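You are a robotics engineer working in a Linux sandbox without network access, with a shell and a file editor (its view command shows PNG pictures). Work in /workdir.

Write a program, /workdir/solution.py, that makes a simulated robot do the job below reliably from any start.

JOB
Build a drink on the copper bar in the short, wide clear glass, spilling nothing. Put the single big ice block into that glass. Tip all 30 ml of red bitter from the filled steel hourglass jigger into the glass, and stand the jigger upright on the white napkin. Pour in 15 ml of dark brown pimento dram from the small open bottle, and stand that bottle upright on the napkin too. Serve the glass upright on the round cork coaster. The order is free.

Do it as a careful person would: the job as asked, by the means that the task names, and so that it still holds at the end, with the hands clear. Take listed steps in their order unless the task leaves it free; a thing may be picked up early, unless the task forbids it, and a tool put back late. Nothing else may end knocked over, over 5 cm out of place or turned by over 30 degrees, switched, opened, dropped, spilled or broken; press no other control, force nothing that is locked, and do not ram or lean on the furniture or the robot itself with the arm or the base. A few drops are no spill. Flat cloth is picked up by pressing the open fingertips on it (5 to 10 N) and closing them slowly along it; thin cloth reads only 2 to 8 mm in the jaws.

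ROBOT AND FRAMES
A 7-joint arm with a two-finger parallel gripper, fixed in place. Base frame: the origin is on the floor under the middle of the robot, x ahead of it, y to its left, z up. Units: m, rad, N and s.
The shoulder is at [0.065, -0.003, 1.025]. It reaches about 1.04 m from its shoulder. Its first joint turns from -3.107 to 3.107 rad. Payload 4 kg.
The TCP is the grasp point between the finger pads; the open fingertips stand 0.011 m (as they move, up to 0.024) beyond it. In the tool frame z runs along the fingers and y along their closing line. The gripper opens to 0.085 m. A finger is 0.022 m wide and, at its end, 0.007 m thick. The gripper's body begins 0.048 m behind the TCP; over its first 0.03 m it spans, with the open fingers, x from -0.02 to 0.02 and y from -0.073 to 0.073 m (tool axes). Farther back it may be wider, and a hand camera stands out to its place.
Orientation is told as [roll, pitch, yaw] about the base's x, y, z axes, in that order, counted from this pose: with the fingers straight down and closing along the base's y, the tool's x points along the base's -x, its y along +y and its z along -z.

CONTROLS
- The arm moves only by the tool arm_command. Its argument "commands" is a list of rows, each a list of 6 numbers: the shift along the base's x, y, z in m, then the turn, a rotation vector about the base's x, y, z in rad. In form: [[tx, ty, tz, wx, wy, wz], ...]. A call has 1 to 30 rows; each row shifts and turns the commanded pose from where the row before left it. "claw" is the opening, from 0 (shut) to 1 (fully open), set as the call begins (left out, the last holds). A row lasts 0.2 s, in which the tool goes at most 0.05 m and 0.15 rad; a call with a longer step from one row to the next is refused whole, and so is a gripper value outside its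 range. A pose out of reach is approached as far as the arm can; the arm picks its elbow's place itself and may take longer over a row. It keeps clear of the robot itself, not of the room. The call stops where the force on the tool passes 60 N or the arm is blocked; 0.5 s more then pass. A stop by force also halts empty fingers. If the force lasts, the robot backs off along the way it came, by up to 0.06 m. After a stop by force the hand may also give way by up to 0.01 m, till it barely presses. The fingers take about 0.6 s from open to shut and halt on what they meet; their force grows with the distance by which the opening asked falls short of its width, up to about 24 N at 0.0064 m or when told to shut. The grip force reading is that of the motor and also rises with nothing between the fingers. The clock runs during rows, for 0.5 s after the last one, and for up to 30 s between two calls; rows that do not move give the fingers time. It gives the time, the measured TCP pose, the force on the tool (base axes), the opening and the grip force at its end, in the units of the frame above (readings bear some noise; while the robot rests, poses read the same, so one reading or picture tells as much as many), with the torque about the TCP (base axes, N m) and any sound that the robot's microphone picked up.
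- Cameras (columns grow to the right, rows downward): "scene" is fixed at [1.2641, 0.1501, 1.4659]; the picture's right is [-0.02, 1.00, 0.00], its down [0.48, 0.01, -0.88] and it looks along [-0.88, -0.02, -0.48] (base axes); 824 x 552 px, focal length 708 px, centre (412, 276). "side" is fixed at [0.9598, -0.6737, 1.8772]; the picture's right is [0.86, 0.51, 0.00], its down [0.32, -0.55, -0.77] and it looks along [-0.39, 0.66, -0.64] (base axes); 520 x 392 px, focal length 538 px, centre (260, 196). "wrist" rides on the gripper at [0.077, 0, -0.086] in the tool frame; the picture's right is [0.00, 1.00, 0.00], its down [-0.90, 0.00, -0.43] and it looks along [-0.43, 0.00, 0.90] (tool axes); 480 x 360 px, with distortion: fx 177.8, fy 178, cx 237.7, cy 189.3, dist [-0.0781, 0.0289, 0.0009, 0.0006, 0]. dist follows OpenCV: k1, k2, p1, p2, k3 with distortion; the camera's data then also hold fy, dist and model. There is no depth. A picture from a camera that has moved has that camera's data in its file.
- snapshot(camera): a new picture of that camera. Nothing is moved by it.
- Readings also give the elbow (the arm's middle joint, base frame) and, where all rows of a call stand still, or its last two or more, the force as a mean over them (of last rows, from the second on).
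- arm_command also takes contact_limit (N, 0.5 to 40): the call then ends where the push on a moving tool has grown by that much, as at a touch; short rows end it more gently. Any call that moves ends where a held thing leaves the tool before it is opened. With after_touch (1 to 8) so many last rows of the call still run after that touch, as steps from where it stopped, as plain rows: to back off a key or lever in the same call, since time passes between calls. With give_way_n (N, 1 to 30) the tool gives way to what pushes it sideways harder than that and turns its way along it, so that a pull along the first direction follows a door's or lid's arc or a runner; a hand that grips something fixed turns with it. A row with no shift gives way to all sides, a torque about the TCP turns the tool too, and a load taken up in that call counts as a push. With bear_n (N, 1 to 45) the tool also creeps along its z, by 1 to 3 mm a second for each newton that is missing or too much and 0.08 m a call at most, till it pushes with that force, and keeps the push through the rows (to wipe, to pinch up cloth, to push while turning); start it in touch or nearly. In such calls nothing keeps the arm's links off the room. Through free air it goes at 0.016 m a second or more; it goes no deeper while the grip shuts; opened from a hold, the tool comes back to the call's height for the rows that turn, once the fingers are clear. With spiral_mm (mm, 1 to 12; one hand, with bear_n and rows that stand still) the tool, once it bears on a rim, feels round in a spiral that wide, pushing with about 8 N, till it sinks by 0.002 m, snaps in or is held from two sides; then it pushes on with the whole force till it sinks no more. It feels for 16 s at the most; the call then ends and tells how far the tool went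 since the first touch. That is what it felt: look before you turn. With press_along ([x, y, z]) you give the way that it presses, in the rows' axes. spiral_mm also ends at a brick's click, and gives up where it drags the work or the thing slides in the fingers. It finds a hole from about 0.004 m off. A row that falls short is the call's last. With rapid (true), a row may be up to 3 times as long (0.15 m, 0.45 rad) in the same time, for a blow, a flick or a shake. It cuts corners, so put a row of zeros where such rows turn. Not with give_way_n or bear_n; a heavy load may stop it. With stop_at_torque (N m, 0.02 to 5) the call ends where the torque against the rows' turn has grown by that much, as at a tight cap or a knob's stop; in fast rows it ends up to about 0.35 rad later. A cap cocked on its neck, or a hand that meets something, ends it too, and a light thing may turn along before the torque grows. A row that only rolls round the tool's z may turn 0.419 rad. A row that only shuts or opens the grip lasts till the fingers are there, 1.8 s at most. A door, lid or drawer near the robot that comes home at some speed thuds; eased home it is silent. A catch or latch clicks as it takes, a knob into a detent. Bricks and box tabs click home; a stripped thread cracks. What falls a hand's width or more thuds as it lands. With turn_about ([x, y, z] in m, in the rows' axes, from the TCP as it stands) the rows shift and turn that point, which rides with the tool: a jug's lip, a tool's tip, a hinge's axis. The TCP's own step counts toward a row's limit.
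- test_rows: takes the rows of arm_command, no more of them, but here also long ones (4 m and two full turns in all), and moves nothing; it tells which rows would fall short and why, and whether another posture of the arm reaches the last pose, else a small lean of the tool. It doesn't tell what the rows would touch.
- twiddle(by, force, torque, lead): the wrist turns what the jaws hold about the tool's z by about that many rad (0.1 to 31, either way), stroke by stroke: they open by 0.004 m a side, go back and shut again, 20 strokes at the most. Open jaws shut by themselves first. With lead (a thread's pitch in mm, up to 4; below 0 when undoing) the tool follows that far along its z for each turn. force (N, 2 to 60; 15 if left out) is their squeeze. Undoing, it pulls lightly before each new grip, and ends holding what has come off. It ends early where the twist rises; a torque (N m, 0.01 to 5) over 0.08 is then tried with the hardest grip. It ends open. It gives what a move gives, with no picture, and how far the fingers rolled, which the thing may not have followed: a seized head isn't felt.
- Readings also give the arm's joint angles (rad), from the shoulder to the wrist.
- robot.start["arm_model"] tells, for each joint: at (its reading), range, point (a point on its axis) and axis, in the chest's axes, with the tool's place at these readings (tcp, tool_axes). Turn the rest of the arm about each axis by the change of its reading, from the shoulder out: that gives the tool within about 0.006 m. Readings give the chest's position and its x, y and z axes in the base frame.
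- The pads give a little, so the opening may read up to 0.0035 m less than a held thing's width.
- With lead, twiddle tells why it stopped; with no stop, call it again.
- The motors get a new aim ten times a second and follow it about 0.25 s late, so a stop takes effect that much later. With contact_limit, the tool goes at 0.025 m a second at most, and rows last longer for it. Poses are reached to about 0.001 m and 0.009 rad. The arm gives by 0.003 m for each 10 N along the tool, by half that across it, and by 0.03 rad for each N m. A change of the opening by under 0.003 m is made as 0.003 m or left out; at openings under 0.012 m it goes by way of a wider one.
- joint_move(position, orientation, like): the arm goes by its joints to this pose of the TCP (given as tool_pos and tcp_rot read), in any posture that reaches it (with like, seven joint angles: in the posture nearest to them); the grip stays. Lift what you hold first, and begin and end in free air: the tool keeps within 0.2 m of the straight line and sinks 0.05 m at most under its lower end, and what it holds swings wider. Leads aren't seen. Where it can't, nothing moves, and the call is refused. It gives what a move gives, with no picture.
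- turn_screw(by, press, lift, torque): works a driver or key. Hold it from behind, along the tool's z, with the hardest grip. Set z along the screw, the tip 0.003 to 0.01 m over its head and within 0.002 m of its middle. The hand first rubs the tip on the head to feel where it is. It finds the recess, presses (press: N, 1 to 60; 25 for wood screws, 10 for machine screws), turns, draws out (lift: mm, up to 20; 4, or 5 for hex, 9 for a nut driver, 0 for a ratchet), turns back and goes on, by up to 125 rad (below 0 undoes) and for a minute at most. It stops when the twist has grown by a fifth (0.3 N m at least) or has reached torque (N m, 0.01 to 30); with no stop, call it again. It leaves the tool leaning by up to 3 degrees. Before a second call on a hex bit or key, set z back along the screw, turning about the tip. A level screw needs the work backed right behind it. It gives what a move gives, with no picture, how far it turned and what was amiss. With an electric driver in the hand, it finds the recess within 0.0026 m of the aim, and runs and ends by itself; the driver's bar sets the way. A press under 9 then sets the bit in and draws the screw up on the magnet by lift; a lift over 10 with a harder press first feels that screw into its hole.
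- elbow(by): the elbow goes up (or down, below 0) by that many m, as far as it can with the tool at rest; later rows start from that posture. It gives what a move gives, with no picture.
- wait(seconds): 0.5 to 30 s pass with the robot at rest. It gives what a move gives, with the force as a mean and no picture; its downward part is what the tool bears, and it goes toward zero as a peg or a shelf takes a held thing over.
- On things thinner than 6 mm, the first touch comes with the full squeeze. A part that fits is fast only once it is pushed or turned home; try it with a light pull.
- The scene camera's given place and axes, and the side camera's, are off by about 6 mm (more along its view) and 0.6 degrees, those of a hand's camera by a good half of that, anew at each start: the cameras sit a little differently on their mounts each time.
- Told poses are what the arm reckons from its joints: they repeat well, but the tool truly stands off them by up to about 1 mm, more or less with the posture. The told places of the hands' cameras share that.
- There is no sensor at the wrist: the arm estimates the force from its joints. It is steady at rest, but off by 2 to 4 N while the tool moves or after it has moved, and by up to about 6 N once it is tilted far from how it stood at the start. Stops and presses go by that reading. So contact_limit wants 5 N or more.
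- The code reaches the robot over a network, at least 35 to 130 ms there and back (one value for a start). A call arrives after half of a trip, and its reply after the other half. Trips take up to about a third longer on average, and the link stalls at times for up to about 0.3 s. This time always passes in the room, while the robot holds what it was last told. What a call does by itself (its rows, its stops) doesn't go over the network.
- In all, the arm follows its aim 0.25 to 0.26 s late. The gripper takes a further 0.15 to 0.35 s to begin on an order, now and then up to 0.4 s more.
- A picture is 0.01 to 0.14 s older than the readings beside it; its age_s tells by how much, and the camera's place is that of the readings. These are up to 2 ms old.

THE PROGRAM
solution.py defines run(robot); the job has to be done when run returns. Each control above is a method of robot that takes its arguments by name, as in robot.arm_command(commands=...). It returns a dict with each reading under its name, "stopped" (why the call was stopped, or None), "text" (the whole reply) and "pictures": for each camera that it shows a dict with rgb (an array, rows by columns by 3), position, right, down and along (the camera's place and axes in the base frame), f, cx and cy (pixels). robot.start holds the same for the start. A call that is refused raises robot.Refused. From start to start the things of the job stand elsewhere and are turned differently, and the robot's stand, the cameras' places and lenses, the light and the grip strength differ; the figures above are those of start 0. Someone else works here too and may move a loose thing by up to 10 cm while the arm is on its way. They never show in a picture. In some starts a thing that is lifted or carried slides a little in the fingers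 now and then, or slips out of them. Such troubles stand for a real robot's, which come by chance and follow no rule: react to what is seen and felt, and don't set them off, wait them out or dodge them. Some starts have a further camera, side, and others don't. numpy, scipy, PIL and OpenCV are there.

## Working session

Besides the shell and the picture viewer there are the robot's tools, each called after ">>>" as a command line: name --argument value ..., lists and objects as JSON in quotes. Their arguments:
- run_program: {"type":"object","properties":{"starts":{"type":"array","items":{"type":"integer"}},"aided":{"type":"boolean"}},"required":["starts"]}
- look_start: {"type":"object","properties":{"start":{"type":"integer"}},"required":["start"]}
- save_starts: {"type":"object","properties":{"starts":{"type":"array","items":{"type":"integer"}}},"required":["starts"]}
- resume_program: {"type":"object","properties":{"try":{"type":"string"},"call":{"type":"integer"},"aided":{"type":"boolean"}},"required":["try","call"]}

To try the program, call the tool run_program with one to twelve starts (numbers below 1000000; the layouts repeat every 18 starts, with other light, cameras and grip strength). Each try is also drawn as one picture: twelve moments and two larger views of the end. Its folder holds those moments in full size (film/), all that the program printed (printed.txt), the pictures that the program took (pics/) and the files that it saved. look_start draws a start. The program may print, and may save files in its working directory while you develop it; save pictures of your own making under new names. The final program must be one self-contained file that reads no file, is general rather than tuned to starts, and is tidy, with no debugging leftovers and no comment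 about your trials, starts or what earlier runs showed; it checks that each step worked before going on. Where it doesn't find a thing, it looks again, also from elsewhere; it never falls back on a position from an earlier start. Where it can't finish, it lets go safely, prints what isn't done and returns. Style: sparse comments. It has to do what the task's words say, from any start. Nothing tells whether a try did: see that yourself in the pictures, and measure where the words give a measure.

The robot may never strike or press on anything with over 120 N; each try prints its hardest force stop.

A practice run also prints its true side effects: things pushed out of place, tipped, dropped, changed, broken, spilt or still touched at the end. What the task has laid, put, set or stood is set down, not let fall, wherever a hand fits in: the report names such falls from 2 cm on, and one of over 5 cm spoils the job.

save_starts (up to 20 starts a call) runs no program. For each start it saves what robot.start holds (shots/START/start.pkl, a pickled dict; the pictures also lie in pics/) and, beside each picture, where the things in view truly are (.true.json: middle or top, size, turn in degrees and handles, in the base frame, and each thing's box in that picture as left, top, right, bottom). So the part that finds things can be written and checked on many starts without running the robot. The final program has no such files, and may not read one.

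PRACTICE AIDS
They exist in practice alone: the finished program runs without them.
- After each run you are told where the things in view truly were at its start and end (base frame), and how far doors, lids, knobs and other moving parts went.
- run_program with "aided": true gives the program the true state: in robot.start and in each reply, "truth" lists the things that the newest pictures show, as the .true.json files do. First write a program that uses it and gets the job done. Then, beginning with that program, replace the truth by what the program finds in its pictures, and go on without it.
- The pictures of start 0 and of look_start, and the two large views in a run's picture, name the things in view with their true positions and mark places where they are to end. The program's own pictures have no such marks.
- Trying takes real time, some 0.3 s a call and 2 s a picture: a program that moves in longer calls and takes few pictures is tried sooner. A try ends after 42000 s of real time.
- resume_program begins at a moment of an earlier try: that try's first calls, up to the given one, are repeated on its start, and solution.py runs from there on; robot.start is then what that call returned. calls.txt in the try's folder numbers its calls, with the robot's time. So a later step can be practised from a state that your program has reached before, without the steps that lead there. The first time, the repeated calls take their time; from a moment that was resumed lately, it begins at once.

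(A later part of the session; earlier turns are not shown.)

```bash
cd /workdir && cat src/f_job.py
```

```text
# ---------------------------------------------------------------- the job

# 15 ml of dram lie in patches on the glass's floor and raise its mean log(red / green) by about this.
DRAM_TINT = 0.4
ENOUGH = 0.345
ICE_BEVEL = 0.001

# pitches and rolls are (cost, degrees). The fingers' last way to the thing is reach along them and rise down.
Grip = namedtuple("Grip", "height back pitches opening release reach rise width")
# The lip stays back from the glass's middle; stay keeps the foot away while the thing is still upright.
Spout = namedtuple("Spout", "back stay rolls least most")


def polar(r, az, z, pitch, aside=0):
    return pose(np.r_[COLUMN[:2], BAR + z] + r * heading(rad(az)), aim(rad(az + aside), rad(pitch)))


HIGH_VIEWS = ([polar(0.335, az, 0.395, 28) for az in (65, 45, 22, 0, -22, -45)]
              + [polar(0.505, az, 0.385, 24) for az in (-35, -17, 0, 17, 35, 52)]
              + [polar(0.685, az, 0.395, 42) for az in (42, 28, 10, -10, -30)]
              + [polar(0.425, az, 0.385, 50, -70) for az in (-30, -5, 20)]
              + [polar(0.425, az, 0.385, 50, 70) for az in (45, 20, -5)])
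LOW_VIEWS = ([polar(0.365, az, 0.265, 25) for az in (-22, 0, 22, 45)]
             + [polar(0.565, az, 0.255, 14) for az in (25, 5, -15)]
             + [polar(0.485, az, 0.255, 0, 120) for az in (-10, 10, 30)]
             + [polar(0.485, az, 0.255, 0, -120) for az in (30, 10, -10)])


def views_round(xy):
    out = outward(xy)
    pitch = np.interp(norm(xy - COLUMN[:2]), (0.45, 0.7), (15, 38))
    return [pose(np.r_[xy, BAR + 0.265] + ahead * heading(out) + aside * heading(out + np.pi / 2), aim(out, rad(pitch)))
            for ahead, aside in ((-0.11, 0), (-0.05, 0.1), (0.03, 0.04), (0.0, -0.03), (-0.05, -0.1))]


def disc(at, radius, z):
    points = lattice(span(radius, 0.001), span(radius, 0.001), [z])
    return place(at, points[norm(points[:, :2], axis=1) <= radius])


def redness(colour):
    return 1 - colour[1] / max(colour[0], 1)


class Job:
    def __init__(self, robot):
        self.arm = Arm(robot)
        self.coaster = Thing("coaster", [(0, 50), (6, 50)], 0.3)
        self.napkin = Thing("napkin", [(0, 100), (6, 100)], 0.25, square=True)
        self.glass = Thing("glass", [(0, 37), (83, 38.5)], 0.16, rim=37.2, lines=True,
                           grip=Grip(0.06, 0, ((0, 0), (0.15, 15)), OPEN, OPEN, 0.02, 0.03, 0.075))
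        self.bottle = Thing("bottle", [(0, 41), (97, 41), (110, 38), (120, 33), (130, 26), (140, 19), (150, 14), (156, 13), (190, 13)],
                            0.22, rim=12, sides=True, grip=Grip(0.068, 0.004, ((0, 77), (0.25, 70)), OPEN, OPEN, 0.02, 0.075, 0.079),
                            spout=Spout(-0.006, 0.186, ((0, -42), (0, 42)), 28, 98))
        self.jigger = Thing("jigger", [(0, 19), (48, 10.5), (123, 20.5)], 0.22, sides=True,
                            grip=Grip(0.05, 0, ((0, 56), (0.05, 66)), 0.065, 0.065, 0.035, 0.02, 0.023),
                            spout=Spout(0.012, 0.072, ((0, 0), (0.03, -45), (0.03, 45), (0.08, -90), (0.08, 90)), 0, 108))
        self.ice = Thing("ice block", [(0, 23), (62, 23)], 0.3, square=True,
                         grip=Grip(0.058, 0, ((0, 0), (0.2, 10), (0.6, 20)), 0.07, 0.05, 0.0, 0.05, 0.045))
        self.things = [self.coaster, self.napkin, self.glass, self.bottle, self.jigger, self.ice]
        self.planner = Planner(self.arm.chain, self.things[2:])
        self.held = self.hold = self.first_hold = self.first_width = self.cork = None
        self.poured, self.flow_tilt = set(), 0

    # ------------------------------------------------------------ where things are

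    def stands_on(self, thing, base, at=None):
        at = thing.at if at is None else at
        if at is None or base.at is None:
            return False
        local = np.abs(place(np.linalg.inv(base.at), at[None, :3, 3])[0, :2])
        return (local.max() if base.square else norm(local)) < base.radius - thing.profile[0, 1] - 0.003

    def level(self, thing, at):
        """The height of what is under a thing at this pose."""
        if thing is self.ice and self.stands_on(thing, self.glass, at):
            return self.glass.at[2, 3] + GLASS_FLOOR
        flats = [base for base in (self.coaster, self.napkin) if thing.grip and self.stands_on(thing, base, at)]
        return BAR + sum(base.height for base in flats[:1])

    def likeness(self, thing, at, views):
        """A weight for the colour at a pose: glass and coaster are light, the filled jigger is red inside."""
        if thing is self.jigger and thing not in self.poured:
            points, weigh = disc(at, 0.008, 0.1), lambda colour: (redness(colour) - 0.15) / 0.25
        elif thing in (self.glass, self.coaster) and not self.poured:
            points, weigh = disc(at, 0.025, thing.height / 3), lambda colour: (colour[0] - 50) / 100
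        else:
            return 1
        steep = sorted(views, key=lambda view: norm(view.camera[:2, 3] - at[:2, 3]) / (view.camera[2, 3] - points[0, 2]))
        colours = [colour for colour in (view.colour(points) for view in steep[:8]) if colour is not None]
        return np.clip(weigh(np.median(colours[:4], 0)), 0.5, 1) if colours else 0.5

    def seek(self, thing, views, patch):
        """Sets the thing's pose from several views, or None if it isn't in the patch."""
        def rank(candidate):
            score, at = candidate
            stays = thing.at is not None and norm(at[:2, 3] - thing.xy) < 0.01
            return score * self.likeness(thing, at, views) * (1 + 0.3 * stays)

        feet = [BAR] if not thing.grip else [BAR, BAR + 0.006] + [BAR + 0.006 + GLASS_FLOOR] * (thing is self.ice)
        found = [candidate for foot in feet for candidate in patch.candidates(views, thing, foot)]
        score, at = max(((rank(candidate), candidate[1]) for candidate in found), key=first, default=(0, None))
        if score > thing.least:
            at[2, 3] = self.level(thing, at)
            thing.at = refined([view for view in views if norm(view.camera[:2, 3] - at[:2, 3]) < 0.25] or views, thing, at)
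        else:
            thing.at = None

    def looks_from(self, poses):
        return [self.arm.look() for goal in poses if self.swing(goal)]

    def survey(self):
        """Looks over the whole bar, from high up and then, where there is room, from lower down."""
        bar, flats = Patch([0.18, -0.72], [1.0, 0.72]), [self.coaster, self.napkin]
        views = []
        for poses in (HIGH_VIEWS, LOW_VIEWS):
            views += self.looks_from(poses)
            for thing in flats:
                self.seek(thing, views, bar)
            calibrate(self.arm.lens, views, [thing for thing in flats if thing.at is not None])
            for view in views:
                view.fields = {}
            rims = bar.rims(views)
            self.planner.clutter = clutter_posts(rims)
        for thing in self.things[2:]:
            self.seek(thing, views, bar)
        for thing in self.things:
            if thing.at is not None:
                rims = rims[~thing.explains(rims)]
        self.planner.clutter = clutter_posts(rims)

    def locate(self, *things):
        """Looks for the things round where they were, and over the whole bar if one isn't there."""
        views, places = [], []
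        for thing in things:
            if thing.at is not None:
                if all(norm(thing.xy - xy) > 0.08 for xy in places):
                    views += self.looks_from(views_round(thing.xy))
                    places.append(thing.xy)
                if views:
                    self.seek(thing, views, Patch(thing.xy - thing.radius - 0.16, thing.xy + thing.radius + 0.16))
        if any(thing.at is None for thing in things):
            self.survey()

    def past_load(self, view):
        if self.held not in (None, self.glass):
            view.hide(self.held, view.tool @ np.linalg.inv(self.hold))
        return view

    def look(self):
        """A picture without what the hand holds; on the way it tells how that sits between the fingers."""
        view = self.arm.look()
        if self.held is self.jigger:
            holds, x = slid(self.first_hold, np.arange(-0.012, 0.003, 0.002), rad(span(21, 1.5)))
            score = agreement(view, self.jigger, view.tool @ np.linalg.inv(holds))[0]
            if score.max() > 0.45:
                self.hold = slid(self.first_hold, [0], [x[score.argmax(), 1]])[0][0]
        elif self.held is self.ice:
            whole = View(self.arm.lens, view.rgb, view.tool, self.arm.width)
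            whole.free[:] = 1
            holds, x = slid(self.first_hold, np.arange(-0.018, 0.002, 0.001), [0])
            slide = x[agreement(whole, self.ice, view.tool @ np.linalg.inv(holds))[0].argmax(), 0]
            self.hold = slid(self.first_hold, [min(0, slide + ICE_BEVEL)], [0])[0][0]
        return self.past_load(view)

    def watch_bottle(self):
        """A bottle that slides down stays between the fingers, so only its shoulder and width tell of it."""
        view = self.arm.look()
        holds, x = slid(self.first_hold, np.arange(-0.06, 0.005, 0.002), [0])
        score = agreement(view, self.bottle, view.tool @ np.linalg.inv(holds), True)[0]
        far = x[:, 0] < -0.017
        if score[~far].max() < 0.8 * score[far].max() or self.arm.width < self.first_width - 0.002 and score[~far].max() < 0.25:
            self.hold = holds[far][score[far].argmax()]
            raise Mishap("the bottle has slid in the fingers")

    def in_sight(self, thing, tool):
        """The part of the thing's top edge that a picture from this pose would show."""
        view = self.past_load(View(self.arm.lens, None, tool, self.arm.width))
        return sample(view.free, drawn(view, thing, thing.at[None], False)[0]).mean()

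    def confirm(self, thing):
        """Checks in one picture that the thing is still at its place, and corrects that if enough of it shows."""
        view = self.look()
        eye = view.camera[:2, 3]
        for other in {self.bottle, self.jigger} - {thing, self.held}:
            if other.at is not None and norm(other.xy - eye) < norm(thing.xy - eye) + thing.radius:
                view.hide(other, other.at)
        view.free[ndimage.binary_erosion(view.rgb.min(-1) > 245, iterations=3)] = 0
        poses = nudged(thing.at, lattice(span(0.006, 0.001), span(0.006, 0.001), rad(span(4 * thing.square, 1))))
        score, seen = agreement(view, thing, poses, True)
        best = score.argmax()
        least = np.interp(seen[best], (0.5, 0.9), (0.185, 0.25)) * 0.6 ** sum(norm(xy - thing.xy) < 0.008 for xy in thing.doubted)
        if seen[best] > 0.3 and score[best] < least:
            thing.doubted.append(thing.xy)
            raise Mishap(f"the {thing.name} is not where it was", thing)
        if seen[best] > 0.6 and score[best] > thing.least + 0.05 and self.held is not self.glass:
            thing.at = refined([view], thing, poses[best], True)

    # ------------------------------------------------------------ moves

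    def swing(self, goal, like=None):
        """Takes the empty hand to a high pose by a clear way; False if there is none."""
        arm, planner = self.arm, self.planner

        def direct(goal, like):
            postures = arm.chain.postures([goal])[1] if like is None else like[None]
            costs = 0.2 * np.abs(postures - arm.q).sum(1) - 3 * np.minimum(arm.chain.slack(postures), 0.3) + 3 * (postures[:, 5] < 0)
            return any(planner.joint_gap(arm.q, q, arm.width) > 0.015 and arm.swing(goal, q, 0 if like is None else 2)
                       for q in postures[np.argsort(costs)])

        if hand_gap(goal[None], arm.width, planner.posts()) < 0.015:
            return False
        if like is None and not len(arm.chain.postures([goal])[1]):
            return False
        return direct(goal, like) or any(direct(polar(0.42, np.degrees(outward(T[:2, 3])), 0.42, 35), None) and direct(goal, like)
                                         for T in (arm.tool, goal))

    def gripped(self):
        return self.held is not None and -0.007 < self.arm.width - self.held.grip.width < 0.005

    def check_hold(self):
        if not self.gripped():
            raise Mishap(f"the {self.held.name} is not in the hand as it should be")

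    def take(self, thing, route):
        """Picks the thing up, and returns the legs of the route that remain."""
        if not route:
            raise Mishap(f"there is no clear way for the {thing.name}", *self.things)
        if not self.swing(route.legs[0].keys[0], route.first):
            self.planner.shun(route.first)
            raise Mishap(f"the arm finds no way to the {thing.name}")
        (top, near, before), (_, grasp) = (np.linalg.inv(thing.at) @ np.array(leg.keys) for leg in route.legs[:2])
        self.arm.grip(thing.grip.opening)
        self.confirm(thing)
        for keys in (resample([top, near], 9, 9, parts=2)[:1], [near, before]):
            self.arm.glide(thing.at @ keys)
            self.confirm(thing)
        self.arm.glide(thing.at @ [before], 0.01)
        self.held = thing
        self.hold = self.first_hold = route.hold
        self.arm.glide(thing.at @ [grasp], 0.006, contact_limit=10)
        self.arm.grip(0)
        self.first_width = self.arm.width
        self.check_hold()
        return route.legs[2:]

    def plan_on(self, stage, righted=1.0):
        """Legs that take the held thing from here through the stage, making up for that part of its slip; or None."""
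        slip = righted * difference(self.first_hold, self.hold)
        hold = pose(self.first_hold[:3, 3] + slip[:3], turn(slip[3:]) @ self.first_hold[:3, :3])
        here = Route(0, hold, [Leg([self.arm.aimed], self.arm.width, None)], self.arm.q, self.arm.q)
        route = self.planner.onward(self.held, [here], [stage])
        return route and route.legs[1:]

    def carry(self, keys, towards=None):
        """Carries the held thing, and checks what it goes towards as late as that is well in sight."""
        last = len(keys) - np.argmax([min(self.in_sight(towards, key), 0.4) for key in keys[::-1]]) if towards else 0
        for part in filter(len, (keys[:last], keys[last:])):
            for stretch in np.array_split(part, (len(part) + 1) // 2 if self.held is self.bottle else 1):
                self.arm.glide(stretch, 0.025, 0.08)
                self.check_hold()
                if self.held is self.bottle:
                    self.watch_bottle()
            if towards:
                self.confirm(towards)

    def lower(self, goal):
        """Lowers the held thing until it bears, and tells how far above the goal; a high touch is tried again."""
        arm = self.arm
        arm.glide([pose(np.r_[goal[:2, 3], arm.aimed[2, 3]], goal[:3, :3])], 0.01)
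        for _ in range(6):
            before = arm.tool[2, 3]
            stopped = arm.send(resample([arm.aimed, shifted(goal, -0.004 * UP)], 0.004, 0.1)[:30], contact_limit=6)
            self.check_hold()
            if stopped and "left the tool" in stopped:
                raise Mishap(stopped)
            if arm.tool[2, 3] < goal[2, 3] + 0.003 or stopped and before - arm.tool[2, 3] < 0.003:
                break
        return arm.tool[2, 3] - goal[2, 3]

    def release(self, up=None):
        """Opens the hand and backs it off; given the way up, takes it and checks that the thing stands."""
        arm, thing = self.arm, self.held
        at = arm.tool @ np.linalg.inv(self.hold)
        arm.grip(thing.grip.release)
        thing.at, self.held = pose(np.r_[at[:2, 3], self.level(thing, at)], turn(np.arctan2(at[1, 0], at[0, 0]) * UP)), None
        arm.send(resample([arm.aimed, backed_off(arm.aimed, thing.grip)], 0.012, 0.1, ease=2))
        if up:
            arm.glide(up.keys[1:])
            self.confirm(thing)

    def stand(self, carry, down, up, base=None):
        """Carries the held thing to its spot, which goes with the base as that is seen, and sets it down."""
        planned = base and base.xy
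        self.carry(carry.keys, base)
        if self.lower(shifted(down.keys[-1], np.r_[base.xy - planned, 0] if base else 0)) > 0.03:
            raise Mishap(f"something is in the way of the {self.held.name}", *self.things)
        self.release(up)

    def let_go(self):
        """Stands what is still held where it came from, or else where it is, and lifts the hand clear."""
        arm, thing = self.arm, self.held
        try:
            if self.gripped() and (arm.tool @ np.linalg.inv(self.hold))[2, 3] > BAR + 0.018:
                legs = self.plan_on(self.planner.standing(thing, [(0, thing.at[:3, 3])]))
                if legs:
                    return self.stand(*legs)
        except Mishap as mishap:
            print(f"While putting back: {mishap}.")
        with contextlib.suppress(Mishap):
            if self.gripped():
                self.lower(shifted(arm.aimed, (BAR + thing.grip.height - arm.aimed[2, 3]) * UP))
        if self.held:
            self.release()
        posts = self.planner.posts()
        ways = [(cost, [Leg(keys, arm.width, posts)]) for cost, keys in ways_up(arm.aimed, arm.width)]
        routes = self.planner.followed([(Route(cost, None, [], arm.q, arm.q), legs) for cost, legs in safest(ways, 4) or ways])
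        arm.send(resample((routes[0].legs if routes else ways[0][1])[0].keys, 0.025, 0.1, ease=2)[:30])
        arm.grip(OPEN)

    # ------------------------------------------------------------ steps

    def serve(self):
        if self.stands_on(self.ice, self.glass):
            self.ice.at = None
        stage = self.planner.standing(self.glass, [(0, np.r_[self.coaster.xy, BAR + self.coaster.height])])
        self.stand(*self.take(self.glass, self.planner.pick_up(self.glass, [stage])), self.coaster)

    def empty(self, thing, pour):
        """Pours from the thing and stands it on the napkin; with no way to pour from here, only the latter."""
        napkin, planner = self.napkin, self.planner
        reach = napkin.radius - thing.profile[0, 1] - 0.018
        feet = place(napkin.at, lattice(span(reach, reach), span(reach, reach), [napkin.height]))
        ranges = norm(feet[:, :2] - COLUMN[:2], axis=1)
        costs = 2 * (ranges.max() - ranges) if thing is self.bottle else 0.5 * norm(feet[:, :2] - napkin.xy, axis=1)
        standing = planner.standing(thing, list(zip(costs, feet)))
        route = thing not in self.poured and planner.pick_up(thing, [planner.tipping(thing, self.glass), standing])
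        legs = self.take(thing, route or not self.stands_on(thing, napkin) and planner.pick_up(thing, [standing]))
        if route:
            self.carry(legs[0].keys, self.glass)
            try:
                pour(legs[1].curve)
            finally:
                self.tilt(legs[1].curve, thing.spout.least)
            legs = self.plan_on(standing) or self.plan_on(standing, 0.5) or legs[-3:]
        self.stand(*legs, napkin)

    def tilt(self, curve, end, swing=0.1):
        start = np.degrees(np.arccos(min(1, (self.arm.aimed @ np.linalg.inv(self.hold))[2, 2])))
        self.arm.glide([curve(self.hold, tilt) for tilt in np.linspace(start, end, 24)], 0.03, swing)
        self.check_hold()

    def bitter_left(self):
        inside = self.arm.tool @ np.linalg.inv(self.hold)
        colour = self.arm.look().colour(disc(inside, 0.004, 0.1) + 0.008 * inside[:3, 0])
        return colour is not None and redness(colour) > 0.48

    def tip_bitter(self, curve):
        self.tilt(curve, 35, 0.07)
        self.confirm(self.glass)
        for further in (0, 8):
            self.tilt(curve, self.jigger.spout.most + further, 0.07)
            self.arm.rows([], 6)
            self.tilt(curve, 0)
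            self.look()
            if not self.bitter_left():
                return self.poured.add(self.jigger)
        raise Mishap("bitter stays in the jigger")

    def floor_tones(self):
        """Log colours of the glass's floor as far as it shows through the mouth, without the glare."""
        view, glass = self.look(), self.glass
        points, eye = disc(glass.at, 0.032, GLASS_FLOOR), view.camera[:3, 3]
        mouth = points + (eye - points) * (glass.height - GLASS_FLOOR) / (eye[2] - points[0, 2])
        uv = view.project(points)
        seen = sample(view.free, uv) > 0.99
        direct = seen & (norm(mouth[:, :2] - glass.xy, axis=1) < glass.rim - 0.003)
        colours = sample(view.rgb, uv)[direct if direct.mean() > 0.12 else seen]
        return np.log(colours[colours.min(1) < 200] + 4.0)

    def tint(self):
        """How much redder than the bare cork the floor is, and the part of it that is under dram."""
        red, green, _ = (self.floor_tones() - self.cork).T
        return max(np.mean(red - green), -0.45 * np.mean(green)), np.mean((red - green > 0.2) | (green < -1.2))

    def inspect(self, curve):
        """The tint with the bottle tilted back and out of the way; the patches wander, so a mean."""
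        self.tilt(curve, 68)
        seen = []
        while len(seen) < 3 or len(seen) < 9 and abs(np.mean(seen) - ENOUGH) < 0.12 / np.sqrt(len(seen)):
            self.arm.rows([], 1)
            seen.append(self.tint()[0])
        return np.mean(seen)

    def trickle(self, curve):
        """Tilts on by small steps, with rests once it runs, until the strip of floor in sight is partly covered."""
        self.flow_tilt, rested = 76, 0
        self.tilt(curve, self.flow_tilt, 0.05)
        seen = [0, self.tint()[1]]
        while seen[-1] < 0.48 and np.mean(seen[-2:]) < 0.31:
            if max(seen) > 0.025 and rested < 3:
                self.arm.rows([], 1)
                rested += 1
            elif self.flow_tilt < self.bottle.spout.most:
                self.flow_tilt, rested = self.flow_tilt + max(0.35, (86 - self.flow_tilt) / 4), 0
                self.arm.rows([curve(self.hold, self.flow_tilt)])
            else:
                raise Mishap("the dram does not run")
            seen.append(self.tint()[1])

    def nod(self, curve, rests):
        """Tips to where the dram ran, rests for some rows and comes back, all in one call so that the time is sure."""
        self.tilt(curve, self.flow_tilt - 4, 0.05)
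        short = [3.5, 2.6, 1.7, 0.9, 0.3] + [0] * rests + [1, 3, 6, 9, 11]
        self.arm.rows([curve(self.hold, self.flow_tilt - by) for by in short])

    def measure_dram(self, curve):
        """Pours most of the dram while watching, and tops it up by short nods of the bottle."""
        self.tilt(curve, 45, 0.08)
        self.confirm(self.glass)
        if self.cork is None:
            self.tilt(curve, 68, 0.08)
            self.cork, tint = np.median(self.floor_tones(), 0), 0
        else:
            tint, self.flow_tilt = self.inspect(curve), self.flow_tilt - 1.5
        if tint < 0.04:
            self.trickle(curve)
            tint = self.inspect(curve)
        while tint < ENOUGH:
            if self.flow_tilt > self.bottle.spout.most:
                raise Mishap("too little dram came")
            self.nod(curve, int(np.clip(6 + (DRAM_TINT - tint) / 0.04, 7, 10)))
            before, tint = tint, self.inspect(curve)
            self.flow_tilt += 0.25 * (tint < before + 0.04)
        self.poured.add(self.bottle)

    def add_ice(self):
        arm, glass, planned = self.arm, self.glass, self.glass.xy
        carry, over, sink, up = self.take(self.ice, self.planner.pick_up(self.ice, [self.planner.sinking(self.ice, glass)]))

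        def way_in():
            keys = [*(sink.keys[:-1] @ np.linalg.inv(self.first_hold) @ self.hold), sink.keys[-1]]
            return [shifted(key, np.r_[glass.xy - planned, 0]) for key in keys]

        self.carry(carry.keys + over.keys[:2], glass)
        arm.glide(way_in()[:2], 0.02)
        self.confirm(glass)
        above, *keys = way_in()
        arm.glide(keys[:1], 0.008)
        stopped = arm.send([*resample(keys[:4], 0.002, 0.1), *resample(keys[3:], 0.004, 0.06)][:30], contact_limit=7)
        self.check_hold()
        if stopped and arm.tool[2, 3] > keys[-1][2, 3] + 0.012:
            arm.glide([shifted(above, 0.01 * UP)], 0.012)
            raise Mishap("the ice block meets the rim", glass)
        self.release(up)

    def open_steps(self):
        """What is still to do, as its wording, the things it needs and the step."""
        steps = [("the glass on the coaster", self.glass, self.coaster, True, self.serve),
                 ("15 ml of dram in the glass and its bottle on the napkin", self.bottle, self.napkin, self.bottle in self.poured,
                  lambda: self.empty(self.bottle, self.measure_dram)),
                 ("the red bitter in the glass and the jigger on the napkin", self.jigger, self.napkin, self.jigger in self.poured,
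                  lambda: self.empty(self.jigger, self.tip_bitter)),
                 ("the ice block in the glass", self.ice, self.glass, True, self.add_ice)]
        return [(words, (base, self.glass, thing), step) for words, thing, base, poured, step in steps
                if not (poured and self.stands_on(thing, base))]

    def run(self):
        failures, doubtful, checked = Counter(), (), False
        while max(failures.values(), default=0) < 6:
            words = "looking"
            try:
                steps = self.open_steps()
                if doubtful:
                    self.locate(*doubtful)
                    doubtful = ()
                elif steps:
                    (words, needs, step), checked = steps[0], False
                    missing = [thing for thing in needs if thing.at is None]
                    if missing:
                        failures[words] += 1
                        doubtful = missing
                    else:
                        step()
                elif checked:
                    break
                else:
                    doubtful, checked = self.things, True
            except (Mishap, self.arm.robot.Refused) as mishap:
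                print(f"At {words}: {mishap}.")
                failures[words] += 1
                if isinstance(mishap, Blocked):
                    self.planner.shun(self.arm.q)
                doubtful = [thing for thing in self.things if thing is self.held or thing in getattr(mishap, "things", ())]
                self.let_go()
        undone = [words for words, _, _ in self.open_steps()]
        print("Not done: " + "; ".join(undone) + "." if undone else "The drink is built and served.")


def run(robot):
    Job(robot).run()
```

```bash
cd /workdir && cat src/a_head.py src/e_arm.py src/d_plan.py
```

```text
"""Builds the drink: glass onto the coaster, pimento dram, red bitter, ice."""
import contextlib
import functools
import operator
from collections import Counter, namedtuple

import cv2
import numpy as np
from scipy import fft, ndimage
from scipy.spatial.transform import Rotation

rad = np.radians
norm = np.linalg.norm
first = operator.itemgetter(0)
UP = np.array([0.0, 0.0, 1.0])


# ---------------------------------------------------------------- the arm

DOWN = np.diag([-1.0, 1.0, -1.0])


class Mishap(Exception):
    """A step did not go as planned; things names what has to be looked for again."""

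    def __init__(self, what, *things):
        super().__init__(what)
        self.things = things


class Blocked(Mishap):
    """The arm was stopped on its way."""


class Arm:
    def __init__(self, robot):
        self.robot, self.chain = robot, Chain(robot.start)
        self.read(robot.start)
        self.aimed = self.tool
        self.lens = Lens(robot.start["pictures"]["wrist"], self.tool)

    def read(self, reply):
        self.tool = pose(reply["tool_pos"], Rotation.from_euler("xyz", reply["tcp_rot"]).as_matrix() @ DOWN)
        self.q, self.width = np.array(reply["joint angles"]), reply["width"]
        return reply.get("stopped")

    def send(self, poses, still=0, **options):
        """One call through the poses; returns why it ended early, if it did."""
        path = np.array([self.aimed, *poses])
        rows = difference(path[:-1], path[1:]).tolist() if len(path) > 1 else []
        stopped = self.read(self.robot.arm_command(commands=rows + [[0.0] * 6] * still, **options))
        miss = difference(path[-1], self.tool)
        if not stopped and (norm(miss[:3]) > 0.012 or norm(miss[3:]) > 0.08):
            stopped = "the arm fell short"
        self.aimed = self.tool if stopped else path[-1]
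        return stopped

    def rows(self, poses, still=0, **options):
        stopped = self.send(poses, still, **options)
        if stopped:
            raise (Mishap if "left the tool" in stopped else Blocked)(stopped)

    def glide(self, keys, step=0.03, swing=0.1, **options):
        """Moves through the key poses, easing in and out of each call."""
        path = resample([self.aimed, *keys], step / 2, swing / 2)
        for part in np.array_split(path, len(path) // 46 + 1):
            self.rows(resample([self.aimed, *part], step, swing, ease=2), **options)

    def swing(self, goal, like, splits=0):
        """A move by the joints, in halves if it is refused whole; False if that fails too."""
        orientation = Rotation.from_matrix(goal[:3, :3] @ DOWN).as_euler("xyz")
        try:
            reply = self.robot.joint_move(position=goal[:3, 3].tolist(), orientation=orientation.tolist(), like=like.tolist())
        except self.robot.Refused:
            half = (self.q + like) / 2
            return splits > 0 and all(self.swing(T, q, splits - 1) for T, q in ((self.chain.forward(half[None])[0][0], half), (goal, like)))
        stopped = self.read(reply)
        self.aimed = self.tool if stopped else goal
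        if stopped:
            raise Mishap(stopped)
        self.rows([], 1)
        return True

    def grip(self, opening):
        self.send([], 3, claw=min(1.0, opening / OPEN))

    def look(self):
        return View(self.lens, self.robot.snapshot(camera="wrist")["pictures"]["wrist"]["rgb"], self.tool, self.width)


# ---------------------------------------------------------------- planning

OPEN = 0.085
CARRY = 0.042
CLEAR = 0.225
COLUMN = [0.06, 0.0, 0.06, 1.1]

# A leg's keys are tool poses. The hand has to keep off its posts, the load (spheres) off load_posts.
Leg = namedtuple("Leg", "keys opening posts load load_posts curve", defaults=(None, None, None))
Route = namedtuple("Route", "cost hold legs first last")


def outward(point):
    return np.arctan2(point[1] - COLUMN[1], point[0] - COLUMN[0])


@functools.lru_cache(None)
def hand_spheres(opening):
    """The gripper, its cameras and the wrist in the tool frame, as rows of x, y, z and radius."""
    y, ahead = opening / 2, 0.013 * (1 - (opening / OPEN) ** 2)
    side = np.array([(x, y + 0.004, z + ahead, 0.007) for x in (-0.005, 0.005) for z in (0.005, -0.008, -0.021)] + [
        (0, y + 0.008, ahead - 0.04, 0.016), (0, 0.035 + 0.48 * y, -0.065, 0.018), (0, 0.033 + 0.45 * y, -0.09, 0.018),
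        (0, 0.014, -0.07, 0.022), (-0.043, 0.008, -0.095, 0.018), (-0.043, 0.008, -0.112, 0.018),
        (0.065, 0.028, -0.155, 0.02)])
    middle = [(0.082, 0, -0.097, 0.019), (0.06, 0, -0.11, 0.018), (0.065, 0, -0.155, 0.02), (0, 0, -0.11, 0.038)]
    wrist = [(0, 0, z, 0.046) for z in (-0.16, -0.2, -0.24, -0.28, -0.32)]
    return np.concatenate([side, side * [1, -1, 1, 1], middle, wrist])


def load_spheres(thing, hold, sag=0.025):
    """A held thing in the tool frame, with room below it in case it slides."""
    profile, around = thing.girth, np.exp(2j * np.pi * np.arange(8) / 8)
    rows = [(c.real, c.imag, z, 0.007) for z in (0.007 - sag, 0.007, thing.height - 0.007)
            for c in around * (np.interp(z, *profile.T) - 0.006)]
    heights = np.arange(profile[0, 1], thing.height - profile[-1, 1], 0.025)
    rows = np.array(rows + [(0, 0, z, np.interp(z, *profile.T)) for z in heights])
    return np.c_[place(np.linalg.inv(hold), rows[:, :3]), rows[:, 3]]


def gaps(centres, radii, posts):
    """Distance from sets of spheres to each upright cylinder, given as a row of x, y, radius and top."""
    centres, posts = centres.astype(np.float32)[..., None], posts.astype(np.float32)
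    side = np.sqrt((centres[..., 0, :] - posts[:, 0]) ** 2 + (centres[..., 1, :] - posts[:, 1]) ** 2) - posts[:, 2]
    over = centres[..., 2, :] - posts[:, 3]
    apart = np.sqrt(np.maximum(side, 0) ** 2 + np.maximum(over, 0) ** 2) + np.minimum(np.maximum(side, over), 0)
    return (apart - np.float32(radii).reshape(-1, 1)).min(-2)


def hand_gap(path, opening, posts):
    hand = hand_spheres(round(opening, 3))
    centres = place(path, hand[:, :3])
    return min(gaps(centres, hand[:, 3], posts).min(), 2 * ((centres[..., 2] - hand[:, 3]).min() - BAR))


def risk(clearance):
    return np.where(clearance > 0.001, np.exp(-np.maximum(clearance, 0) / 0.01), np.inf)


def leg_risk(legs):
    total = 0
    for leg in legs:
        path = np.concatenate([leg.keys[:1], resample(leg.keys, 0.015, 0.1)])
        clearance = hand_gap(path, leg.opening, leg.posts)
        if leg.load is not None and clearance > 0:
            apart = gaps(place(path, leg.load[:, :3]), leg.load[:, 3], leg.load_posts)
            touching = 0 if leg.curve else np.maximum(0, 0.006 - apart[0])
            clearance = min(clearance, (apart + touching).min())
        total += float(risk(clearance))
        if np.isinf(total):
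            break
    return total


def safest(options, count):
    """The best few of (cost, legs), with their risk added to the cost."""
    best = []
    for cost, legs in sorted(options, key=first):
        if np.isinf(cost) or len(best) == count and cost >= best[-1][0]:
            break
        best = sorted(best + [(cost + leg_risk(legs), legs)], key=first)[:count]
    return [option for option in best if np.isfinite(option[0])]


def cheapest_way(toll, start, end):
    """The cells of the cheapest way through a grid of tolls."""
    total = np.full(toll.shape, 1e9)
    for _ in range(sum(toll.shape) + 10):
        total[end] = 0
        total = np.minimum(total, ndimage.minimum_filter(total, 3, mode="nearest") + toll)
    cells, moves = [np.array(start)], lattice(*[(0, 1, -1)] * toll.ndim)
    while total[tuple(cells[-1])] > 0:
        around = np.clip(cells[-1] + moves, 0, np.array(toll.shape) - 1)
        cells.append(around[total[tuple(around.T)].argmin()])
    return np.array(cells)


def clutter_posts(rims):
    """Cylinders round what the rims belong to; a small rim high over a faint wide one is a bottle's cap."""
    score, _, _, radius, height = rims.T
    bodies = rims[(score < 0.42) & (radius > 0.027) & (radius < 0.047) & (height > 0.06) & (height < 0.2)]
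    posts = []
    for score, x, y, radius, height in rims:
        body = bodies[norm(bodies[:, 1:3] - [x, y], axis=1) < 0.009, 0].max(initial=0)
        if 0.035 < height < 0.22 and score > 0.2:
            posts.append([x, y, max(radius + 0.002, 0.03 * (height > 0.15)), BAR + height + 0.005])
        elif height >= 0.22 and 0.013 < radius < 0.019 and score + 0.25 * body > 0.175 and (body or score > 0.2):
            posts.append([x, y, 0.044, BAR + height + 0.02])
    return np.array(posts).reshape(-1, 4)


def backed_off(T, grip):
    return shifted(T, grip.rise * UP - grip.reach * T[:3, 2])


def ways_up(T, opening):
    """Key poses that lift the empty hand clear of everything on the bar, with their costs."""
    hand, out, ways = hand_spheres(round(opening, 3)), outward(T[:2, 3]), []
    for cost, lean, pull in ((0, 0, 0), (0.03, 22, 0), (0.05, 0, 0.08), (0.06, 22, 0.08)):
        top = pose(T[:3, 3] - pull * heading(out), turn(rad(lean) * heading(out - np.pi / 2)) @ T[:3, :3])
        rise = max(0.02, BAR + CLEAR - (place(top, hand[:, :3])[:, 2] - hand[:, 3]).min())
        ways.append((cost, [T, shifted(T, 0.02 * UP), shifted(top, rise * UP)]))
    return ways


def pouring(thing, glass, az, roll, hold, tilt):
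    """Tool pose with the thing tilted by degrees towards az, rolled about its axis, and its lip nearing the glass."""
    (height, lip), tilt = thing.profile[-1], rad(tilt)
    upto = min(tilt, np.pi / 2)
    back = thing.spout.back + max(0, thing.spout.stay - height * np.sin(upto) - lip * np.cos(upto))
    z = np.linspace(0, height, 60)
    r = np.interp(z, *thing.profile.T) - lip
    ahead = (z - height) * np.sin(tilt) + r * np.cos(tilt) - back
    above = (z - height) * np.cos(tilt) - r * np.sin(tilt)
    over_rim = glass.at[2, 3] + glass.height + 0.007 - above - 3 * np.maximum(0, -glass.radius - 0.007 - ahead)
    level = max(over_rim.max(), BAR + CARRY - above.min())
    axes = turn(az * UP) @ turn([0, tilt, 0])
    return pose(np.r_[glass.xy, level] - heading(az) * back - axes @ [lip, 0, height], axes @ turn(roll * UP)) @ hold


def edge_first(half, depth):
    """Poses of a block about the mouth of a glass that it only just fits.

    Tilted, it dips one edge well inside the rim and leans that on the wall, so that the other edge is sure to pass."""
    steps = ((0, 0.036, 0), (-0.004, 0.01, 14), (-0.004, -0.005, 14), (0.003, -0.005, 14), (0, -0.014, 14), (0, -0.022, 0), (0, -depth, 0))
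    return np.array([pose([-half - outwards, 0, z], turn([0, -rad(tilt), 0])) @ pose([half, 0, 0]) for outwards, z, tilt in steps])


class Planner:
    """Chooses among ways of moving by their clearance and by the arm's freedom along them."""

    def __init__(self, chain, things):
        self.chain, self.things = chain, things
        self.clutter, self.shunned = np.zeros((0, 4)), np.zeros((0, 7))

    def posts(self, *spare):
        standing = [thing for thing in self.things if thing not in spare and thing.at is not None]
        return np.concatenate([self.clutter, [COLUMN]] + [thing.posts(thing.at) for thing in standing])

    def shun(self, q):
        """Makes routes dearer that come near a posture which the arm could not take or leave."""
        self.shunned = np.vstack([self.shunned, q])

    def forearm_gap(self, Q):
        points = self.chain.forward(Q.reshape(-1, 7))[1]
        centres = np.stack([points[:, 5] + part * (points[:, 3] - points[:, 5]) for part in (0.17, 0.34)], 1)
        return gaps(centres, 0.05, self.posts()).reshape(Q.shape[:-2] + (-1,)).min(-1)

    def joint_gap(self, a, b, opening):
        Q = np.linspace(a, b, 25)
        return min(hand_gap(self.chain.forward(Q)[0], opening, self.posts()), self.forearm_gap(Q))

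    def followed(self, trials):
        """Of routes with further legs, those that the arm can follow, the best first."""
        if not trials:
            return []
        paths = [resample([key for leg in legs for key in leg.keys], 0.04, 0.15) for _, legs in trials]
        Q, freedom = self.chain.follow(np.array([route.last for route, _ in trials]), paths)
        extra = np.where(freedom > 0.03, 0.6 * np.exp(-np.abs(freedom) / 0.07), np.inf) + risk(self.forearm_gap(Q))
        extra += 1.5 * (np.abs(Q[:, :, None] - self.shunned).max(-1) < 0.3).any(1).sum(1)
        return sorted([route._replace(cost=route.cost + more, legs=route.legs + legs, last=q[-1])
                       for (route, legs), more, q in zip(trials, extra, Q) if np.isfinite(more)], key=first)

    def begun(self, errands, hold):
        """Routes through the errands, given as (cost, legs), from each posture that serves."""
        if not errands:
            return []
        index, postures = self.chain.postures([legs[0].keys[0] for _, legs in errands])
        return self.followed([(Route(errands[i][0], hold, [], q, q), errands[i][1]) for i, q in zip(index, postures)])

    def carry(self, thing, hold, start, goal):
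        """A leg and its cost that take a held thing between two tool poses: low, and round things if it can."""
        def raised(T):
            return shifted(T, max(0, BAR + CARRY - (T @ np.linalg.inv(hold))[2, 3]) * UP)

        load, posts = load_spheres(thing, hold), self.posts(thing)
        near = gaps(place(start, load[:, :3]), load[:, 3], posts)
        away = np.r_[start[:2, 3] - posts[near.argmin(), :2], 0]
        loose = shifted(start, 0.008 * UP + away / (norm(away) + 1e-6) * np.clip(0.012 - near.min(), 0, 0.012))
        line = np.concatenate([[raised(loose)], resample([raised(loose), raised(goal)], 0.02, 0.1, parts=3)])
        aside = np.cross(UP, goal[:3, 3] - start[:3, 3] + 1e-6)
        bulge, rise = np.meshgrid(0.032 * np.sinh(span(2.6, 0.2)), np.arange(0, 0.19, 0.025), indexing="ij")
        shifts = bulge[..., None] * aside / norm(aside) + rise[..., None] * UP
        spheres = np.concatenate([hand_spheres(thing.grip.width), load])
        close = posts[norm(posts[:, None, :2] - line[:, :2, 3], axis=-1).min(1) < 0.45]
        clearance = gaps(place(line, spheres[:, :3])[:, None, None] + shifts[:, :, None], spheres[:, 3], close).min(-1)
        stretch = norm(place(line, self.chain.wrist[None])[:, None] + shifts - self.chain.points[1], axis=-1)
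        toll = (0.02 + 0.5 * np.exp(-np.maximum(clearance, -0.03) / 0.012) + 2 * rise + 0.1 * (rise > 0) + 0.05 * np.abs(bulge)
                + 30 * np.maximum(0, np.maximum(0.265 - stretch, stretch - 0.715)))
        middle = len(bulge) // 2
        cells = cheapest_way(toll, (0, middle, 0), (len(line) - 1, middle, 0))
        along = ndimage.gaussian_filter1d(cells[:, 0] * 1.0, 0.8, mode="nearest")
        smooth = ndimage.gaussian_filter1d(shifts[cells[:, 1], cells[:, 2]], 0.8, axis=0, mode="nearest")
        keys = [shifted(line[int(i)], shift + (i % 1) * (line[1, :3, 3] - line[0, :3, 3])) for i, shift in zip(along, smooth)]
        for key, i in zip(keys, along):
            key[:3, :3] = turn((i % 1) * difference(line[0], line[1])[3:]) @ key[:3, :3]
        leg = Leg([start, loose, line[0], *keys[1:-1], line[-1], goal], thing.grip.width, posts, load, posts)
        top = smooth[:, 2].max()
        return leg_risk([leg]) + 5 * top + 0.25 * (top > 0.005) + 0.008 * len(cells), leg

    def onward(self, thing, routes, stages):
        """The best of the routes after all stages; a stage lists errands for a hold, and the thing is carried to them."""
        known, best = {}, []
        for breadth in (8, 24):
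            reached = varied(routes, 2 * breadth)
            for stage in stages:
                trials = []
                for route in reached:
                    tool, key = route.legs[-1].keys[-1], (stage, route.hold.tobytes())
                    if key not in known:
                        known[key] = varied(self.begun(stage(route.hold), route.hold), 999, 1)
                    ways = [difference(tool, errand.legs[0].keys[0]) for errand in known[key]]
                    costs = [errand.cost + 0.05 * norm(way[3:]) + 0.1 * norm(way[:3]) for errand, way in zip(known[key], ways)]
                    for i in np.argsort(costs)[:breadth]:
                        legs = known[key][i].legs
                        trip = (tool.tobytes(), legs[0].keys[0].tobytes())
                        if trip not in known:
                            known[trip] = self.carry(thing, route.hold, tool, legs[0].keys[0])
                        cost, carry = known[trip]
                        trials += [(route._replace(cost=route.cost + costs[i] + cost), [carry] + legs)] * int(np.isfinite(cost))
                reached = varied(self.followed(trials), 2 * breadth)
            best = sorted(best + reached[:1], key=first)
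            if best and best[0].cost < 2.8:
                break
        return best[0] if best else None

    def pick_up(self, thing, stages):
        """A route from high up: a leg down to the thing, one that puts the fingers round it, and the stages."""
        grip, routes, posts, others = thing.grip, [], self.posts(), self.posts(thing)
        for cost, hold in thing.holds():
            errands = []
            for yaw in thing.yaws(thing.at, 48):
                grasp = nudged(thing.at, [0, 0, yaw])[0] @ hold
                before = backed_off(grasp, grip)
                errands += safest([(cost + more, [Leg(keys[::-1], grip.opening, posts), Leg([before, grasp], grip.opening, others)])
                                   for more, keys in ways_up(before, grip.opening)], 4)
            routes += [route._replace(cost=route.cost + 0.3 * (route.first[5] < 0)) for route in self.begun(errands, hold)]
        return self.onward(thing, sorted(routes, key=first), stages)

    def standing(self, thing, spots):
        """A stage that stands the thing on one of the spots, given as (cost, foot), and lifts the hand off."""
        def errands(hold):
            grip, others, found = thing.grip, self.posts(thing), []
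            for cost, foot in spots:
                for yaw in thing.yaws(pose(foot), 12):
                    goal = pose(foot, turn(yaw * UP)) @ hold
                    back = backed_off(goal, grip)
                    down = Leg([shifted(goal, (CARRY - 0.006) * UP), goal], grip.release, others, load_spheres(thing, hold), others)
                    posts = np.concatenate([others, thing.posts(pose(foot))])
                    cost_down = cost + leg_risk([down, Leg([goal, back], grip.release, others)])
                    ups = [(cost_down + more, [Leg(keys, grip.release, posts)]) for more, keys in ways_up(back, grip.release)]
                    found += [(total, [down] + up) for total, up in safest(ups, 2)]
            return found

        return errands

    def tipping(self, thing, glass):
        """A stage that tilts the thing over the glass and back."""
        def errands(hold):
            posts, far, load, found = self.posts(thing), self.posts(thing, glass), load_spheres(thing, hold), []
            for cost, roll in thing.spout.rolls:
                for hand in outward(glass.xy) + rad(span(120, 7.5)):
                    curve = functools.partial(pouring, thing, glass, hand - rad(roll), rad(roll))
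                    keys = [curve(hold, tilt) for tilt in np.linspace(thing.spout.least, thing.spout.most, 8)]
                    leg = Leg(keys, thing.grip.width, posts, load, far, curve)
                    found += [(total, [leg._replace(keys=keys + keys[-2::-1])]) for total, _ in safest([(cost, [leg])], 1)]
            return found

        return errands

    def sinking(self, thing, glass):
        """A stage that lifts the thing beside the glass, best with the camera over it, and sinks it up to the fingers."""
        def errands(hold):
            grip, posts, far, found = thing.grip, self.posts(thing), self.posts(thing, glass), []
            for yaw in outward(glass.xy) + rad(span(165, 30)):
                mouth = pose(glass.at[:3, 3] + glass.height * UP, turn(yaw * UP))
                over, *inside = mouth @ edge_first(thing.radius, grip.height - 0.02) @ hold
                out = backed_off(inside[-1], grip)
                up = safest([(more, [Leg(keys, grip.release, posts)]) for more, keys in ways_up(out, grip.release)[::3]], 2)
                for side in rad(span(120, 60)):
                    beside = shifted(over, -0.09 * heading(yaw + side))
                    low = pose(np.r_[beside[:2, 3], BAR + CARRY + grip.height], inside[-1][:3, :3])
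                    legs = [Leg([low, pose(beside[:3, 3], low[:3, :3]), over], grip.width, posts, load_spheres(thing, hold), posts),
                            Leg([over, *inside], grip.release, far)]
                    cost = leg_risk(legs) + 0.2 * abs(side)
                    found += [(cost + more, legs + leg) for more, leg in up if np.isfinite(cost)]
            return found

        return errands


def varied(routes, count, each=2):
    """The first routes, with only a few for any one pair of poses at which their last legs begin and end."""
    seen, kept = Counter(), []
    for route in routes:
        key = route.legs[-1].keys[0].tobytes() + route.legs[-1].keys[-1].tobytes() + route.legs[0].keys[-1].tobytes()
        seen[key] += 1
        if seen[key] <= each and len(kept) < count:
            kept.append(route)
    return kept
```

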